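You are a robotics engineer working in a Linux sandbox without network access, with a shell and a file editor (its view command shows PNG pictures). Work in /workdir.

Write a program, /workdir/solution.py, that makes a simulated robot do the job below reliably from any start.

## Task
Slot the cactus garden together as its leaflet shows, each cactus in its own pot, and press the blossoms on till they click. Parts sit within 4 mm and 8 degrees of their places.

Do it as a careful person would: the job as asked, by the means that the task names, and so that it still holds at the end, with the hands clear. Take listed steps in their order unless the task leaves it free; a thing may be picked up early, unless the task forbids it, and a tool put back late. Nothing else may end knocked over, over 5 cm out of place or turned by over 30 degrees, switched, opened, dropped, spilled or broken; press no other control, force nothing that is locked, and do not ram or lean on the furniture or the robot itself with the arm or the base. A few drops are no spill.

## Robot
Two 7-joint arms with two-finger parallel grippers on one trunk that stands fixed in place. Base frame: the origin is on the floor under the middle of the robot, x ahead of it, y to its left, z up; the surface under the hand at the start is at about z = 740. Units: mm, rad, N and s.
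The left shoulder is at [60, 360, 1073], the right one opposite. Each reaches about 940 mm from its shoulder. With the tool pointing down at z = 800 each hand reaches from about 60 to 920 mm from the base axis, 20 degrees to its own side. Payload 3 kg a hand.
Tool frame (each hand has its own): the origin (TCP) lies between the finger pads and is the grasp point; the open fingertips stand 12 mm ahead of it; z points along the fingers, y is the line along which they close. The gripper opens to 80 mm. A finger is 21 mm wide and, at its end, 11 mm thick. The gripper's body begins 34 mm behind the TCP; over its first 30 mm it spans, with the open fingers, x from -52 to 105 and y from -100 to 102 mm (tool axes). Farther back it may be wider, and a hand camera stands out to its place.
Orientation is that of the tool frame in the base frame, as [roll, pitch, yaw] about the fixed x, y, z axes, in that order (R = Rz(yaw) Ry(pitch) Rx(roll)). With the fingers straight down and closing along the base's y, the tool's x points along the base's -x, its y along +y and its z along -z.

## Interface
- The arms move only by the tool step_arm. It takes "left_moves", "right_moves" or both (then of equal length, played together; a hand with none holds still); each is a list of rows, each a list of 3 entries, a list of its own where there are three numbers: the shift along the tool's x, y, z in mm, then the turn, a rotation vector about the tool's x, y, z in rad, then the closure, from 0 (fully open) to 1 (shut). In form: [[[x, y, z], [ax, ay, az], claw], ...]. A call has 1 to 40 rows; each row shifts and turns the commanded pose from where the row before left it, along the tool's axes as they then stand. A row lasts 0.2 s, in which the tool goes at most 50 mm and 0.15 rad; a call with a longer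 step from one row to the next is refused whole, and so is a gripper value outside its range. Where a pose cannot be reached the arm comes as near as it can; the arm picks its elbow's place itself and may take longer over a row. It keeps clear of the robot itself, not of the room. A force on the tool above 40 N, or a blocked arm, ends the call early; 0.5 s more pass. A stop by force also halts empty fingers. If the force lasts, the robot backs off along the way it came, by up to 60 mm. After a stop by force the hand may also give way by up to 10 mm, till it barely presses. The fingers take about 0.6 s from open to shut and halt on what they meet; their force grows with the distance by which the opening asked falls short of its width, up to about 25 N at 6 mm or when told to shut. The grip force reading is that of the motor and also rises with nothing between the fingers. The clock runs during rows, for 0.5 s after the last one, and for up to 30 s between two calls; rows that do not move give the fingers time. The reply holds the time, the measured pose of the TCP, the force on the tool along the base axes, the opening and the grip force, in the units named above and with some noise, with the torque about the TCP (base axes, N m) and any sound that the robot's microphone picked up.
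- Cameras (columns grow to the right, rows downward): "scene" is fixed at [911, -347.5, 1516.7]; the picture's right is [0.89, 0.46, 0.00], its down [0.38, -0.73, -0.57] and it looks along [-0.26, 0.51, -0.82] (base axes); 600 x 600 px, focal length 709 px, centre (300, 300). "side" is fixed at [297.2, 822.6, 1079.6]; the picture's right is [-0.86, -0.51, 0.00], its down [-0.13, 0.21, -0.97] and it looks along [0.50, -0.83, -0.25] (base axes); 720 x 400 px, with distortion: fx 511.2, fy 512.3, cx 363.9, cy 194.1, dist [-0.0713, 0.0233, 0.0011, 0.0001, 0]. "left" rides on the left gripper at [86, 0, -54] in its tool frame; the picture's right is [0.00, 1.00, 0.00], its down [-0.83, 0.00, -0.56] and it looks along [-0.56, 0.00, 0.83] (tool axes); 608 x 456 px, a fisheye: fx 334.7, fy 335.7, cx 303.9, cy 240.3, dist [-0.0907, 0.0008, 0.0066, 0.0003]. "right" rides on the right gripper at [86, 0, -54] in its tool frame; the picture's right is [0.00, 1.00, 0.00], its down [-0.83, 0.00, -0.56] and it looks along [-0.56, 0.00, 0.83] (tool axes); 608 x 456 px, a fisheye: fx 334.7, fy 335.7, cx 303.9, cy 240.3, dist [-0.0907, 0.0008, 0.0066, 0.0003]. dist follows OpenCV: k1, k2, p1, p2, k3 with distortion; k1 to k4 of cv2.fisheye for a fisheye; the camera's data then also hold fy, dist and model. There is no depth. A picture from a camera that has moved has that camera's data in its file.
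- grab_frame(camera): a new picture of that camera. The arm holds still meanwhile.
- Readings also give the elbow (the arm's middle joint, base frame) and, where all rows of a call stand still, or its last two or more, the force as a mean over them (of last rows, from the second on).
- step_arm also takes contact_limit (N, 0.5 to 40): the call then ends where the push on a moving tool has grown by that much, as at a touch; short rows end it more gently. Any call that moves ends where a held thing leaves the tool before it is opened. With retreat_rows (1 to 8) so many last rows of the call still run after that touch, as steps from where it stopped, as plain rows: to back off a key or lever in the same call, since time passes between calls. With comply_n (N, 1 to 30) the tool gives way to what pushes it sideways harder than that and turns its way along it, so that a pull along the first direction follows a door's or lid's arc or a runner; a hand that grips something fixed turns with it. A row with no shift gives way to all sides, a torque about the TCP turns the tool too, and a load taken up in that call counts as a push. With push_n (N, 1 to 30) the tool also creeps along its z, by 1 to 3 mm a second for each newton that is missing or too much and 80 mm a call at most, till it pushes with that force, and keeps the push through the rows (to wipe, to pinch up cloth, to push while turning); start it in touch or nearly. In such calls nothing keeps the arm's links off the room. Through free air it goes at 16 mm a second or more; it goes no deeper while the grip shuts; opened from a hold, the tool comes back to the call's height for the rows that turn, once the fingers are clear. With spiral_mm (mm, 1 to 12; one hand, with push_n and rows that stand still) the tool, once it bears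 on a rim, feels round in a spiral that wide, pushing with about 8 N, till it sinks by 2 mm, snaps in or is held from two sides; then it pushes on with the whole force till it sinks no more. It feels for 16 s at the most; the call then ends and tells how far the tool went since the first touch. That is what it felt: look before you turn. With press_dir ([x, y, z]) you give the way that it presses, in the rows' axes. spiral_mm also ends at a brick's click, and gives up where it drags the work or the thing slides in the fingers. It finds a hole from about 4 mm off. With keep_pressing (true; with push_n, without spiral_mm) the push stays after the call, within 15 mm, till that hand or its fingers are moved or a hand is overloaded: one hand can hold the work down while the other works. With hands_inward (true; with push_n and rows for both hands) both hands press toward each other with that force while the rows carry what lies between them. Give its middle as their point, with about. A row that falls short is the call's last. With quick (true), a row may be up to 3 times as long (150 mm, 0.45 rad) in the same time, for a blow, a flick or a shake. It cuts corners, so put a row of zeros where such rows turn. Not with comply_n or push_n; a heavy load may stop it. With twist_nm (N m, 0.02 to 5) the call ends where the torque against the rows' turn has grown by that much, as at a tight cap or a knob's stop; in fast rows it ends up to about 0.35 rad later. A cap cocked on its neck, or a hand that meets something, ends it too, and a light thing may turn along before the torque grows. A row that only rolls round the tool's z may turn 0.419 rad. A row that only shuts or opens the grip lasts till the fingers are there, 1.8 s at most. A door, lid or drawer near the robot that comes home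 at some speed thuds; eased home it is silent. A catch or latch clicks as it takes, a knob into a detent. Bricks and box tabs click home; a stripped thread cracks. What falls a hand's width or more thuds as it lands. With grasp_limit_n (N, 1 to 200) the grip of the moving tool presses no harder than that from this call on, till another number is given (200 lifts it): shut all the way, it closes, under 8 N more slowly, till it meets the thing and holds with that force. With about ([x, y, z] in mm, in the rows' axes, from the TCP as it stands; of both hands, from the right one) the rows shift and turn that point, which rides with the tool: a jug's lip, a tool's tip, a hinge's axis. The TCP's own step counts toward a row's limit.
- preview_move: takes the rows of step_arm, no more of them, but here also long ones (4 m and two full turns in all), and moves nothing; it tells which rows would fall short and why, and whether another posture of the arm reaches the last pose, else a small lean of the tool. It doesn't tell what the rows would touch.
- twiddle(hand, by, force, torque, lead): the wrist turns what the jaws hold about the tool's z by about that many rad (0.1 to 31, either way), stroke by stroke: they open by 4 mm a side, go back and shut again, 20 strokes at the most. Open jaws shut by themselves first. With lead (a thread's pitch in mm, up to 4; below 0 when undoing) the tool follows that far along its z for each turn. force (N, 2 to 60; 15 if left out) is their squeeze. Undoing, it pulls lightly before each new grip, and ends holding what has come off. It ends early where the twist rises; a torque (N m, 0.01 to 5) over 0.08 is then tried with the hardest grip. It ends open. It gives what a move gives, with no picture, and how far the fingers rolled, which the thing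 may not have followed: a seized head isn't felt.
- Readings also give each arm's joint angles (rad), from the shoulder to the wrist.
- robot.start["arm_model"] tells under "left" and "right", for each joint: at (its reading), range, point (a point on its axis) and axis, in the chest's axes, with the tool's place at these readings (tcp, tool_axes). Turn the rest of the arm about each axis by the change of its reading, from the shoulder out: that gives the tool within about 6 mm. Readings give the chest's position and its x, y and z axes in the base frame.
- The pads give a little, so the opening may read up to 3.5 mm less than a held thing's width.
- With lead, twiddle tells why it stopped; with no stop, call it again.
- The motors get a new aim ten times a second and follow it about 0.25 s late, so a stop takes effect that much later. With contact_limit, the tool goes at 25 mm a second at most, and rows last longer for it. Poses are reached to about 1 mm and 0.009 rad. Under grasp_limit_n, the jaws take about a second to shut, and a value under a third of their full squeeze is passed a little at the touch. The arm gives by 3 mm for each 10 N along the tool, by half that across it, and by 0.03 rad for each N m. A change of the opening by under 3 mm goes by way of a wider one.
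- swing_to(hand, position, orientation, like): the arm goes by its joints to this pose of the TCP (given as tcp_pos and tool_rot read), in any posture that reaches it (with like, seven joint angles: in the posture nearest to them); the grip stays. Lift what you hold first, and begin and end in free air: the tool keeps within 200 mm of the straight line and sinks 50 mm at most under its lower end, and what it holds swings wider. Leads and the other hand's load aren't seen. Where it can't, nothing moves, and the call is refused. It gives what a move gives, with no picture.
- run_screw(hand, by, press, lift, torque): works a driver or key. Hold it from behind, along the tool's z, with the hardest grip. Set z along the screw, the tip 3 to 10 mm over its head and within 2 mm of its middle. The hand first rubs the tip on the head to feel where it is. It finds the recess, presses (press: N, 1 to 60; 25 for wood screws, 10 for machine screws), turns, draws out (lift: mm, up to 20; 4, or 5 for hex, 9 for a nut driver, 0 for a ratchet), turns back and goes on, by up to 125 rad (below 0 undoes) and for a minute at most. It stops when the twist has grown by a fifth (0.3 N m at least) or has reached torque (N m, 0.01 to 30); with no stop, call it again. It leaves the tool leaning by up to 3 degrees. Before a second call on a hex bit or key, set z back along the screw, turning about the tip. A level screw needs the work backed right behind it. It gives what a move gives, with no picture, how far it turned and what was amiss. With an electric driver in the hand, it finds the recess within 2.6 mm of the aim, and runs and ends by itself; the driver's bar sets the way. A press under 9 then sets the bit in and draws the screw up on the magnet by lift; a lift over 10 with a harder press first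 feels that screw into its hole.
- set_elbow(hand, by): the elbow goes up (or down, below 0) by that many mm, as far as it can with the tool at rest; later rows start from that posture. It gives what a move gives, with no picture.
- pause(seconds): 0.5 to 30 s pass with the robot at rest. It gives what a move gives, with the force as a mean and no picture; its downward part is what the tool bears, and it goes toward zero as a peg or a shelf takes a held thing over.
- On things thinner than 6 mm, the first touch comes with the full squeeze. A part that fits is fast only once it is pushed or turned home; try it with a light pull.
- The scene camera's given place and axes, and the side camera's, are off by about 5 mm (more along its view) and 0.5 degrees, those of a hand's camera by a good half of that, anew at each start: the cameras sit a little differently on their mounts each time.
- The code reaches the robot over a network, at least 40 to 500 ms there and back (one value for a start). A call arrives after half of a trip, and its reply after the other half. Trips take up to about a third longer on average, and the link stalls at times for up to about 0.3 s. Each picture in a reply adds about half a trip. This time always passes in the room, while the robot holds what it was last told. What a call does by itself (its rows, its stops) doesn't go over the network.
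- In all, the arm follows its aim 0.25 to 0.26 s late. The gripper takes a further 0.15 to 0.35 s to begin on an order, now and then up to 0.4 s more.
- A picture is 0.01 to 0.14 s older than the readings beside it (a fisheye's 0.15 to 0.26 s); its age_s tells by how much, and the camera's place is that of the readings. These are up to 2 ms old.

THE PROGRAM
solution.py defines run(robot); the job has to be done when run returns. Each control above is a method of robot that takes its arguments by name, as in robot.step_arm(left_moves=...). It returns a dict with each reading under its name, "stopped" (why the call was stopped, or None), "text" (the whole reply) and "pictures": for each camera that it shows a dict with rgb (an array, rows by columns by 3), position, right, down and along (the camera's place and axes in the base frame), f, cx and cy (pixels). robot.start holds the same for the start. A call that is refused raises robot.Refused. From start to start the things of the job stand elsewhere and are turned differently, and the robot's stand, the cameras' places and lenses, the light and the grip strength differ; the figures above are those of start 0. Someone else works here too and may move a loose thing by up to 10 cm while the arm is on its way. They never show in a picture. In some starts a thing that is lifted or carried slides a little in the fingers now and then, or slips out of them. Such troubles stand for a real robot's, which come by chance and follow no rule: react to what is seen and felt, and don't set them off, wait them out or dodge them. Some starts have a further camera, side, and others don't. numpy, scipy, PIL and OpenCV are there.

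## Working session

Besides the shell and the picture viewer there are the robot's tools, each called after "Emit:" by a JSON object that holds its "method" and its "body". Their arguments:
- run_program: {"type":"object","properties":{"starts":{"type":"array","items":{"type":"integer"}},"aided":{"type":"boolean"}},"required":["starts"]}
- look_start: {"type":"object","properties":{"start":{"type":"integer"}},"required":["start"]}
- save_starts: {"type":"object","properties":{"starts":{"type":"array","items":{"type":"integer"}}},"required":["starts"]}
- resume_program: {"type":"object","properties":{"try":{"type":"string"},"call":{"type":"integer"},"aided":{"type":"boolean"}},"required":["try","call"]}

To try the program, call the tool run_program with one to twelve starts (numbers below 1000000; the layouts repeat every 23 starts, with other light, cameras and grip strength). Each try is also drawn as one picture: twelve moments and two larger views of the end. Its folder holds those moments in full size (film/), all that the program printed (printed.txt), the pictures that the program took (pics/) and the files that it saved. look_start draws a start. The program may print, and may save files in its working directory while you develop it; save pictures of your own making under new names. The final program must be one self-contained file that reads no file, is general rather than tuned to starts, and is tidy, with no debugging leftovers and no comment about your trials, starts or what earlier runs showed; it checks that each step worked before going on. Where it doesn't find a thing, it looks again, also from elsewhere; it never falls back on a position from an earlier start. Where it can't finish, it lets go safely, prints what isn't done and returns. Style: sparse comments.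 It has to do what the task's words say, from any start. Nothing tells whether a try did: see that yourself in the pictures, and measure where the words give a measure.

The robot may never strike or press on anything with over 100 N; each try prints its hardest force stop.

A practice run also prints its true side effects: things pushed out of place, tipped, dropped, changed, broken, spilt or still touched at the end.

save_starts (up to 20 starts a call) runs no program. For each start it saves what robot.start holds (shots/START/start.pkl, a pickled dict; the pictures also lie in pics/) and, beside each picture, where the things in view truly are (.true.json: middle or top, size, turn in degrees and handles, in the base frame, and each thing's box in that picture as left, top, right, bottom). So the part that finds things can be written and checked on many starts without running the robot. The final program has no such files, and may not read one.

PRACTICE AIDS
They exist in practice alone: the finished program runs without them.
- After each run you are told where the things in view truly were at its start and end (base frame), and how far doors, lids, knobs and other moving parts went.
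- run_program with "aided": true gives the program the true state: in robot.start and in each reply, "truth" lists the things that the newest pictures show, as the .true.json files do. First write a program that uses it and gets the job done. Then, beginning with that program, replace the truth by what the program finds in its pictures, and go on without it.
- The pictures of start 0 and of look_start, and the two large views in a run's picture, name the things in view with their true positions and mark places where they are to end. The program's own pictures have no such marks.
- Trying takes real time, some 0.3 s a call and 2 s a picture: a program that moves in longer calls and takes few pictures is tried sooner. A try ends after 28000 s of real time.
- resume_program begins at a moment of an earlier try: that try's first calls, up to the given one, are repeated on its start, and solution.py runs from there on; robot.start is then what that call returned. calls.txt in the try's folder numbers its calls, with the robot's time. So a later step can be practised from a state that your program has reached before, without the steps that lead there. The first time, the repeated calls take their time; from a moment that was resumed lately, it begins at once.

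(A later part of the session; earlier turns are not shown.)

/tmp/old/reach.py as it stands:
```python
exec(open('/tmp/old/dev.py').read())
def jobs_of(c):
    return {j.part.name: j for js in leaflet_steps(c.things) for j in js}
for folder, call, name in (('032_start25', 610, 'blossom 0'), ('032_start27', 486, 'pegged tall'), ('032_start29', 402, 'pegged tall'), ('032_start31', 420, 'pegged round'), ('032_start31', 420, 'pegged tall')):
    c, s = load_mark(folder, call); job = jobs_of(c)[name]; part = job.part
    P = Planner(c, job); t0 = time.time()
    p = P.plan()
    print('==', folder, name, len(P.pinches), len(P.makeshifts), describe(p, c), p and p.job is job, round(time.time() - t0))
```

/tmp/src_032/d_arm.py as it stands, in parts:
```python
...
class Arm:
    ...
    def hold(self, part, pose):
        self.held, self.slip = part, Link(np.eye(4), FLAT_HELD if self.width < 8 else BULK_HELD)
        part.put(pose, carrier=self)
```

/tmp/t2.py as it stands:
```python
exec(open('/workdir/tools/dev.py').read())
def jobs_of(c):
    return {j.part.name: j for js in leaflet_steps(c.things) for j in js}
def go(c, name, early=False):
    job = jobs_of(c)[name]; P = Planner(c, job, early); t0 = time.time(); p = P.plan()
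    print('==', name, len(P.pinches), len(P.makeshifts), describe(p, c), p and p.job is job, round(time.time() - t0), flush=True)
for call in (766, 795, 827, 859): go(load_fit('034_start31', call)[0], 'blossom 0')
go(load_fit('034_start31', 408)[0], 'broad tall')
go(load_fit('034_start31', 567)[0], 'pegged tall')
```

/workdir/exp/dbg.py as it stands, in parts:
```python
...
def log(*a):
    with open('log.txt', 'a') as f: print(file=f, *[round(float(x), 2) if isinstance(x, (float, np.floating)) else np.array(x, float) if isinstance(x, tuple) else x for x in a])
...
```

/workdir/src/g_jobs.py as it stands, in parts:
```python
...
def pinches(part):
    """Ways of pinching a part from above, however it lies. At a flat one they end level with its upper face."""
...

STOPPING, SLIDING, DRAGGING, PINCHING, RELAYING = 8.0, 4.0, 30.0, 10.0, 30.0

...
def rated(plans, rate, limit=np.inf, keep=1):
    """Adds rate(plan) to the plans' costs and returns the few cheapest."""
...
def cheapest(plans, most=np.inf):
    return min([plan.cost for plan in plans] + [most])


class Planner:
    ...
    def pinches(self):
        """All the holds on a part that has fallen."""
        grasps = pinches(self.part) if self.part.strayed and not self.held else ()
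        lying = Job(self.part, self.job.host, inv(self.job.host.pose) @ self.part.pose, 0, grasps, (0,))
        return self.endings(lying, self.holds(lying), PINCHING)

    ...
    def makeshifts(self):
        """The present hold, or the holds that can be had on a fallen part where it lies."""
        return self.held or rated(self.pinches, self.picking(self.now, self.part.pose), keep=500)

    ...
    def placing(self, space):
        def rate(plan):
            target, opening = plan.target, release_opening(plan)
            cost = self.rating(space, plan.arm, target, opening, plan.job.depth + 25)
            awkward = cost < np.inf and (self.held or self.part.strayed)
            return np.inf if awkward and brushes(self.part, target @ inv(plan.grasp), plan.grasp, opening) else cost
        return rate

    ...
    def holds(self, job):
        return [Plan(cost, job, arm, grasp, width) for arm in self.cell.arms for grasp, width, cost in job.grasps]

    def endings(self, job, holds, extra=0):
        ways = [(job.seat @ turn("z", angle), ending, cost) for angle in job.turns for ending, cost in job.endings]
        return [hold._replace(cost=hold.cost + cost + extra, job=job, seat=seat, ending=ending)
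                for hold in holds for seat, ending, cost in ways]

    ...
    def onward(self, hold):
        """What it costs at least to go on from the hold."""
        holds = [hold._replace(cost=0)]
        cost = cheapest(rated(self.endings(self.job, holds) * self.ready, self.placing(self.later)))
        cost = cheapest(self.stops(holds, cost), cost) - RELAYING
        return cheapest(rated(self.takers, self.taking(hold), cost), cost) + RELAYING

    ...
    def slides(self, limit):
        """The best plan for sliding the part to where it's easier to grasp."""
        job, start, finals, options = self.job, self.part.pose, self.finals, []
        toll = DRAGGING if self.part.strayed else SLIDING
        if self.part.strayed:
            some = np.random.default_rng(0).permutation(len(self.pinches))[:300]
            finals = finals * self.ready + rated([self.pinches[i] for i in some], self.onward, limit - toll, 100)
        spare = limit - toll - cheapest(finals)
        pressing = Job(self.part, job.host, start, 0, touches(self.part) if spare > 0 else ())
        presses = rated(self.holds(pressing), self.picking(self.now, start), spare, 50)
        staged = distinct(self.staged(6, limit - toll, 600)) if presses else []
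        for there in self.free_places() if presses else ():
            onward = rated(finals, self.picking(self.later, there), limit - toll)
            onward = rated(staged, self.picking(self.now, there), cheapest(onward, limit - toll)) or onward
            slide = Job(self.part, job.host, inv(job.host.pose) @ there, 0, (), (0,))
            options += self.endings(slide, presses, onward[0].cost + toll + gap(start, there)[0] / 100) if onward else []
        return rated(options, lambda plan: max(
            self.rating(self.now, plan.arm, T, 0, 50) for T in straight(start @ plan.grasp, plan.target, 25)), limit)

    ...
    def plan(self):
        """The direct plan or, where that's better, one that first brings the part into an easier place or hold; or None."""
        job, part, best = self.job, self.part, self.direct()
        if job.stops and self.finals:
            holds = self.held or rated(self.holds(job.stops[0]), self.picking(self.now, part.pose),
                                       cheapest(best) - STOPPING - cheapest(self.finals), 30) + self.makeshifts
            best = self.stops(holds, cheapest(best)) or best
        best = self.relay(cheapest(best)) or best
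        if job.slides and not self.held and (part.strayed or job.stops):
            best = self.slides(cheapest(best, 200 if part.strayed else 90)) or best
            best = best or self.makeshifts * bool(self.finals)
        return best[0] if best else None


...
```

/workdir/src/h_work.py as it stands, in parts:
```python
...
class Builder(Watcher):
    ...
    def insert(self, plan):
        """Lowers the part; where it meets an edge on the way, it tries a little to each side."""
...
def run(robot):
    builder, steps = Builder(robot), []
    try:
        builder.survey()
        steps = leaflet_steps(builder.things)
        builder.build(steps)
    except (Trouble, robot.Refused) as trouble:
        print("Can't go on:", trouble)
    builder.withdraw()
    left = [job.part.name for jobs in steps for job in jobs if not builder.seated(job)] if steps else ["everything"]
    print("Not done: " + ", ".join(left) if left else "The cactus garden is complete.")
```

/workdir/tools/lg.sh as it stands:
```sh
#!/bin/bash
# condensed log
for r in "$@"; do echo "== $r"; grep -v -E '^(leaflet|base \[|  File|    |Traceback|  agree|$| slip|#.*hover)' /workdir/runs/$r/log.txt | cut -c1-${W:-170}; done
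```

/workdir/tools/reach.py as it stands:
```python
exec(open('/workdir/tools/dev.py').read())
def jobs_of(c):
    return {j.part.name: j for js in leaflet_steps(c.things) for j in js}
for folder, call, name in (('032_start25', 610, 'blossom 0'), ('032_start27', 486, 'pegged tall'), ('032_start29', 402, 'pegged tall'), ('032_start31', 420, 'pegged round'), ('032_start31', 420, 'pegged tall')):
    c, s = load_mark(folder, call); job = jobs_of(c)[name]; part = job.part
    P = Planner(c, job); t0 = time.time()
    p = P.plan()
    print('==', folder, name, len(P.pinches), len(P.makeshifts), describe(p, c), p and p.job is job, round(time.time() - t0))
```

```bash
cd /workdir; export OMP_NUM_THREADS=1 OPENBLAS_NUM_THREADS=1; cat > /tmp/e.py <<'E'
import sys; sys.path.insert(0,'/workdir/tools'); from ed import *
g='src/g_jobs.py'
sub(g, '''STOPPING, SLIDING, DRAGGING, PINCHING, RELAYING = 8.0, 4.0, 30.0, 10.0, 30.0''', '''STOPPING, SLIDING, DRAGGING, ROLLING, PINCHING, RELAYING, SETTING_DOWN = 8.0, 4.0, 30.0, 80.0, 10.0, 30.0, 110.0''')
sub(g, '''        cost = cheapest(rated(self.endings(self.job, holds) * self.ready, self.placing(self.later)))
''', '''        cost = cheapest(rated(self.endings(self.job, holds) * self.ready, self.placing(self.later)), SETTING_DOWN)
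''')
sub(g, '''        toll = DRAGGING if self.part.strayed else SLIDING
        if self.part.strayed:
            some = np.random.default_rng(0).permutation(len(self.pinches))[:300]
            finals = finals * self.ready + rated([self.pinches[i] for i in some], self.onward, limit - toll, 100)
''', '''        toll = SLIDING if not self.part.strayed else ROLLING if job.clicks else DRAGGING
        if self.pinches:
            some = [self.pinches[i - 1] for i in np.unique(np.geomspace(1, len(self.pinches), 500).astype(int))]
            finals = finals * self.ready + rated(some, self.onward, limit - toll, 150)
''')
sub(g, '''        """All the holds on a part that has fallen."""''', '''        """All the holds on a part that has fallen, the best first."""''')
sub(g, '''        return self.endings(lying, self.holds(lying), PINCHING)''', '''        return sorted(self.endings(lying, self.holds(lying), PINCHING), key=lambda p: p.cost)''')
sub(g, '''        if job.slides and not self.held and (part.strayed or job.stops):
            best = self.slides(cheapest(best, 200 if part.strayed else 90)) or best
            best = best or self.makeshifts * bool(self.finals)
''', '''        if job.slides and self.finals and not self.held and (part.strayed or job.stops):
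            best = best or [hold._replace(cost=hold.cost + SETTING_DOWN) for hold in self.makeshifts[:1]]
            best = self.slides(cheapest(best, 260 if part.strayed else 90)) or best
''')
E
python3 /tmp/e.py;  python3 /tmp/t2.py & python3 tools/reach.py > /tmp/o2.txt; wait; cat /tmp/o2.txt
```

```text
== blossom 0 14046 500 r w21 t7 y-16 e0/0 r6,6 s30,30 c57 @[-290  -58]/-125 False 10
== blossom 0 8928 0 r w0 t17 y-11 e0/0 r9,20 s43,39 c144 SLIDE [-48 -27] False 17
== blossom 0 14046 67 r w22 t22 y170 e0/0 r6,6 s42,42 c68 @[-313  -94]/-118 False 6
== blossom 0 8876 208 r w13 t14 y-2 e0/0 r6,6 s44,44 c62 @[-355  -92]/-2 False 11
== broad tall 1366 0 NONE None 24
== pegged tall 5108 8 l w31 t47 y-165 e0/0 r1,1 s44,44 c136 @[-63 183]/-43 False 16
== 032_start25 blossom 0 14196 0 NONE None 26
== 032_start27 pegged tall 494 3 r w67 t0 y18 e0/0 r4,4 s15,15 c92 @[  21 -162]/-163 False 20
== 032_start29 pegged tall 494 0 NONE None 23
== 032_start31 pegged round 324 0 NONE None 21
== 032_start31 pegged tall 4338 429 r w5 t19 y-177 e0/12 r13,12 s27,57 c17 True 3
```

```bash
cd /workdir; cat > /tmp/e.py <<'E'
import sys; sys.path.insert(0,'/workdir/tools'); from ed import *
g='src/g_jobs.py'
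sub(g, "if job.slides and self.finals and not self.held and (part.strayed or job.stops):", "if job.slides and not self.held and (part.strayed or job.stops) and self.finals:")
sub('src/h_work.py', '''    except (Trouble, robot.Refused) as trouble:
        print("Can't go on:", trouble)
''', '''    except Exception as trouble:
        print("Can't go on:", trouble); log(traceback.format_exc())
''')
E
python3 /tmp/e.py; cat > exp/e7.py <<'E'
SEED, ROOMY = 1, 0
def DROPS(rng): return list(rng.choice(['pot', 'pot', 'broad', 'pegged', 'blossom', 'pot', 'broad', 'pegged', 'blossom', 'sign', 'fence'], 3, replace=False))
E
tools/build.sh exp/dbg.py exp/e6.py exp/e7.py
```

```text
2520 solution.py
```

Emit:
{"method": "run_program", "body": {"starts": [27,35,36,39,40,41,42,43], "aided": true}}

```text
start 27: the program ran to its end; ended at 1584 s after 723 calls; force stops 0; side effects: none; picture: runs/035_start27/film.png
truly, at the start (base frame, mm): garden base middle [701.0, -23.0, 748.0], turned -89.0 degrees; picket fence middle [592.0, -18.0, 780.0], turned -92.0 degrees; yellow sign middle [627.0, 222.0, 768.0], turned -105.0 degrees; blue pot middle [802.0, -90.0, 756.0], turned -88.0 degrees; broad round cactus half middle [674.0, 209.0, 789.0], turned -105.0 degrees; pegged round cactus half middle [746.0, -219.0, 793.0], turned -9.0 degrees; orange pot middle [805.0, 86.0, 756.0], turned -80.0 degrees; broad tall cactus half middle [800.0, 174.0, 801.0], turned -105.0 degrees; pegged tall cactus half middle [733.0, -299.0, 806.0], turned -9.0 degrees; cream pot middle [797.0, -4.0, 756.0], turned -88.0 degrees; broad paddle cactus half middle [737.0, 192.0, 793.0], turned -105.0 degrees; pegged paddle cactus half middle [739.0, -260.0, 796.0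], turned -9.0 degrees; pink blossom middle [671.0, -209.0, 769.0], turned -9.0 degrees; pink blossom middle [659.0, -288.0, 769.0], turned -9.0 degrees; pink blossom middle [629.0, -243.0, 769.0], turned -9.0 degrees; slotted block middle [690.0, -252.0, 753.0], turned -99.0 degrees
truly, at the end (base frame, mm): garden base middle [704.0, -22.0, 748.0], turned -89.0 degrees; picket fence middle [749.0, -22.0, 780.0], turned -89.0 degrees; yellow sign middle [660.0, -24.0, 762.0], turned -89.0 degrees; blue pot middle [703.0, 66.0, 766.0], turned -89.0 degrees; broad round cactus half middle [703.0, 66.0, 801.0], turned -89.0 degrees; pegged round cactus half middle [702.0, 66.0, 805.0], turned 1.0 degrees; orange pot middle [705.0, -23.0, 766.0], turned 91.0 degrees; broad tall cactus half middle [705.0, -23.0, 813.0], turned 91.0 degrees; pegged tall cactus half middle [704.0, -23.0, 818.0], turned 1.0 degrees; cream pot middle [706.0, -111.0, 766.0], turned -89.0 degrees; broad paddle cactus half middle [706.0, -111.0, 805.0], turned -89.0 degrees; pegged paddle cactus half middle [706.0, -111.0, 808.0], turned -179.0 degrees; pink blossom middle [702.0, 66.0, 853.0], turned -62.0 degrees; pink blossom middle [704.0, -23.0, 879.0], turned -1.0 degrees; pink blossom middle [706.0, -111.0, 859.0], turned 2.0 degrees; steel roller middle [655.0, -460.0, 761.0], turned -90.0 degrees
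Trying again: the pegged tall has slipped out of the hand
Trying again: the blossom 0 has slipped out of the hand
Trying again: missed the blossom 0
Trying again: the blossom 0 stands otherwise than was thought
Trying again: the blossom 0 stands otherwise than was thought
Trying again: the blossom 0 stands otherwise than was thought
The cactus garden is complete.
calls 723 rss 547 cpu 352

start 35: the program ran to its end; ended at 1621 s after 791 calls; force stops 0; side effects: none; picture: runs/035_start35/film.png
truly, at the start (base frame, mm): garden base middle [705.0, 35.0, 748.0], turned -90.0 degrees; picket fence middle [608.0, 35.0, 780.0], turned -90.0 degrees; yellow sign middle [583.0, 284.0, 768.0], turned -87.0 degrees; blue pot middle [802.0, -110.0, 756.0], turned -89.0 degrees; broad round cactus half middle [633.0, 286.0, 789.0], turned -87.0 degrees; pegged round cactus half middle [703.0, -145.0, 793.0], turned -1.0 degrees; orange pot middle [807.0, 130.0, 756.0], turned -96.0 degrees; broad tall cactus half middle [763.0, 294.0, 801.0], turned -87.0 degrees; pegged tall cactus half middle [701.0, -226.0, 806.0], turned -1.0 degrees; cream pot middle [812.0, 35.0, 756.0], turned -90.0 degrees; broad paddle cactus half middle [698.0, 290.0, 793.0], turned -87.0 degrees; pegged paddle cactus half middle [702.0, -187.0, 796.0], turned -1.0 degrees; pink blossom middle [628.0, -145.0, 769.0], turned -1.0 degrees; pink blossom middle [626.0, -225.0, 769.0], turned -1.0 degrees; pink blossom middle [590.0, -184.0, 769.0], turned -1.0 degrees; slotted block middle [673.0, 289.0, 751.0], turned -87.0 degrees
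truly, at the end (base frame, mm): garden base middle [706.0, 35.0, 748.0], turned -90.0 degrees; picket fence middle [750.0, 35.0, 780.0], turned -90.0 degrees; yellow sign middle [662.0, 35.0, 762.0], turned 90.0 degrees; blue pot middle [705.0, 123.0, 766.0], turned -90.0 degrees; broad round cactus half middle [705.0, 122.0, 801.0], turned -90.0 degrees; pegged round cactus half middle [705.0, 123.0, 805.0], turned -180.0 degrees; orange pot middle [705.0, 35.0, 766.0], turned -90.0 degrees; broad tall cactus half middle [705.0, 35.0, 813.0], turned -90.0 degrees; pegged tall cactus half middle [704.0, 34.0, 818.0], turned 0.0 degrees; cream pot middle [707.0, -53.0, 766.0], turned -90.0 degrees; broad paddle cactus half middle [707.0, -53.0, 805.0], turned -90.0 degrees; pegged paddle cactus half middle [707.0, -53.0, 808.0], turned -180.0 degrees; pink blossom middle [704.0, 35.0, 879.0], turned -2.0 degrees; pink blossom middle [705.0, 122.0, 853.0], turned -59.0 degrees; pink blossom middle [707.0, -53.0, 859.0], turned 0.0 degrees; steel roller middle [655.0, -410.0, 761.0], turned -90.0 degrees
Trying again: the blue pot has slipped out of the hand
Trying again: the pegged tall has slipped out of the hand
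Trying again: missed the pegged tall
Trying again: the pegged tall stands otherwise than was thought
Trying again: the pegged round stands otherwise than was thought
Trying again: the sign has slipped out of the hand
Trying again: the sign has slipped out of the hand
Trying again: the sign had to be set down
The cactus garden is complete.
calls 791 rss 778 cpu 484

start 36: the program ran to its end; ended at 1280 s after 585 calls; force stops 0; side effects: none; picture: runs/035_start36/film.png
truly, at the start (base frame, mm): garden base middle [703.0, 35.0, 748.0], turned -88.0 degrees; picket fence middle [597.0, 62.0, 780.0], turned -95.0 degrees; yellow sign middle [602.0, 259.0, 768.0], turned -95.0 degrees; blue pot middle [806.0, -101.0, 756.0], turned -89.0 degrees; broad round cactus half middle [651.0, 254.0, 789.0], turned -95.0 degrees; pegged round cactus half middle [724.0, -160.0, 793.0], turned -11.0 degrees; orange pot middle [805.0, 134.0, 756.0], turned -86.0 degrees; broad tall cactus half middle [781.0, 242.0, 801.0], turned -95.0 degrees; pegged tall cactus half middle [708.0, -240.0, 806.0], turned -11.0 degrees; cream pot middle [806.0, 4.0, 756.0], turned -78.0 degrees; broad paddle cactus half middle [716.0, 248.0, 793.0], turned -95.0 degrees; pegged paddle cactus half middle [716.0, -201.0, 796.0], turned -11.0 degrees; pink blossom middle [650.0, -148.0, 769.0], turned -11.0 degrees; pink blossom middle [635.0, -226.0, 769.0], turned -11.0 degrees; pink blossom middle [606.0, -180.0, 769.0], turned -11.0 degrees; slotted block middle [667.0, -192.0, 753.0], turned -101.0 degrees
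truly, at the end (base frame, mm): garden base middle [703.0, 14.0, 748.0], turned -87.0 degrees; picket fence middle [747.0, 16.0, 780.0], turned -87.0 degrees; yellow sign middle [602.0, 259.0, 768.0], turned -95.0 degrees; blue pot middle [698.0, 102.0, 766.0], turned -86.0 degrees; broad round cactus half middle [651.0, 254.0, 789.0], turned -95.0 degrees; pegged round cactus half middle [724.0, -160.0, 793.0], turned -11.0 degrees; orange pot middle [702.0, 13.0, 766.0], turned -87.0 degrees; broad tall cactus half middle [702.0, 13.0, 813.0], turned -87.0 degrees; pegged tall cactus half middle [708.0, -240.0, 806.0], turned -11.0 degrees; cream pot middle [708.0, -74.0, 766.0], turned 94.0 degrees; broad paddle cactus half middle [708.0, -74.0, 805.0], turned -86.0 degrees; pegged paddle cactus half middle [716.0, -201.0, 796.0], turned -11.0 degrees; pink blossom middle [650.0, -148.0, 769.0], turned -11.0 degrees; pink blossom middle [635.0, -226.0, 769.0], turned -11.0 degrees; pink blossom middle [606.0, -180.0, 769.0], turned -11.0 degrees; steel roller middle [655.0, -410.0, 761.0], turned -90.0 degrees
Trying again: the cream pot has slipped out of the hand
Trying again: the cream pot has slipped out of the hand
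Trying again: the cream pot has slipped out of the hand
Trying again: the base seems to have been moved
Trying again: the broad tall has slipped out of the hand
Trying again: missed the broad tall
Trying again: missed the broad tall
Trying again: missed the broad tall
Trying again: missed the broad tall
Trying again: missed the broad tall
Trying again: missed the broad tall
Trying again: missed the broad tall
Trying again: missed the broad tall
Trying again: the broad tall is not to be seen in its place
Not done: broad round, pegged round, pegged tall, pegged paddle, blossom 0, blossom 1, blossom 2, sign
calls 585 rss 514 cpu 424

start 39: the simulator could not run this start; take another

start 40: the simulator could not run this start; take another

start 41: the simulator could not run this start; take another

start 42: the simulator could not run this start; take another

start 43: the simulator could not run this start; take another
```

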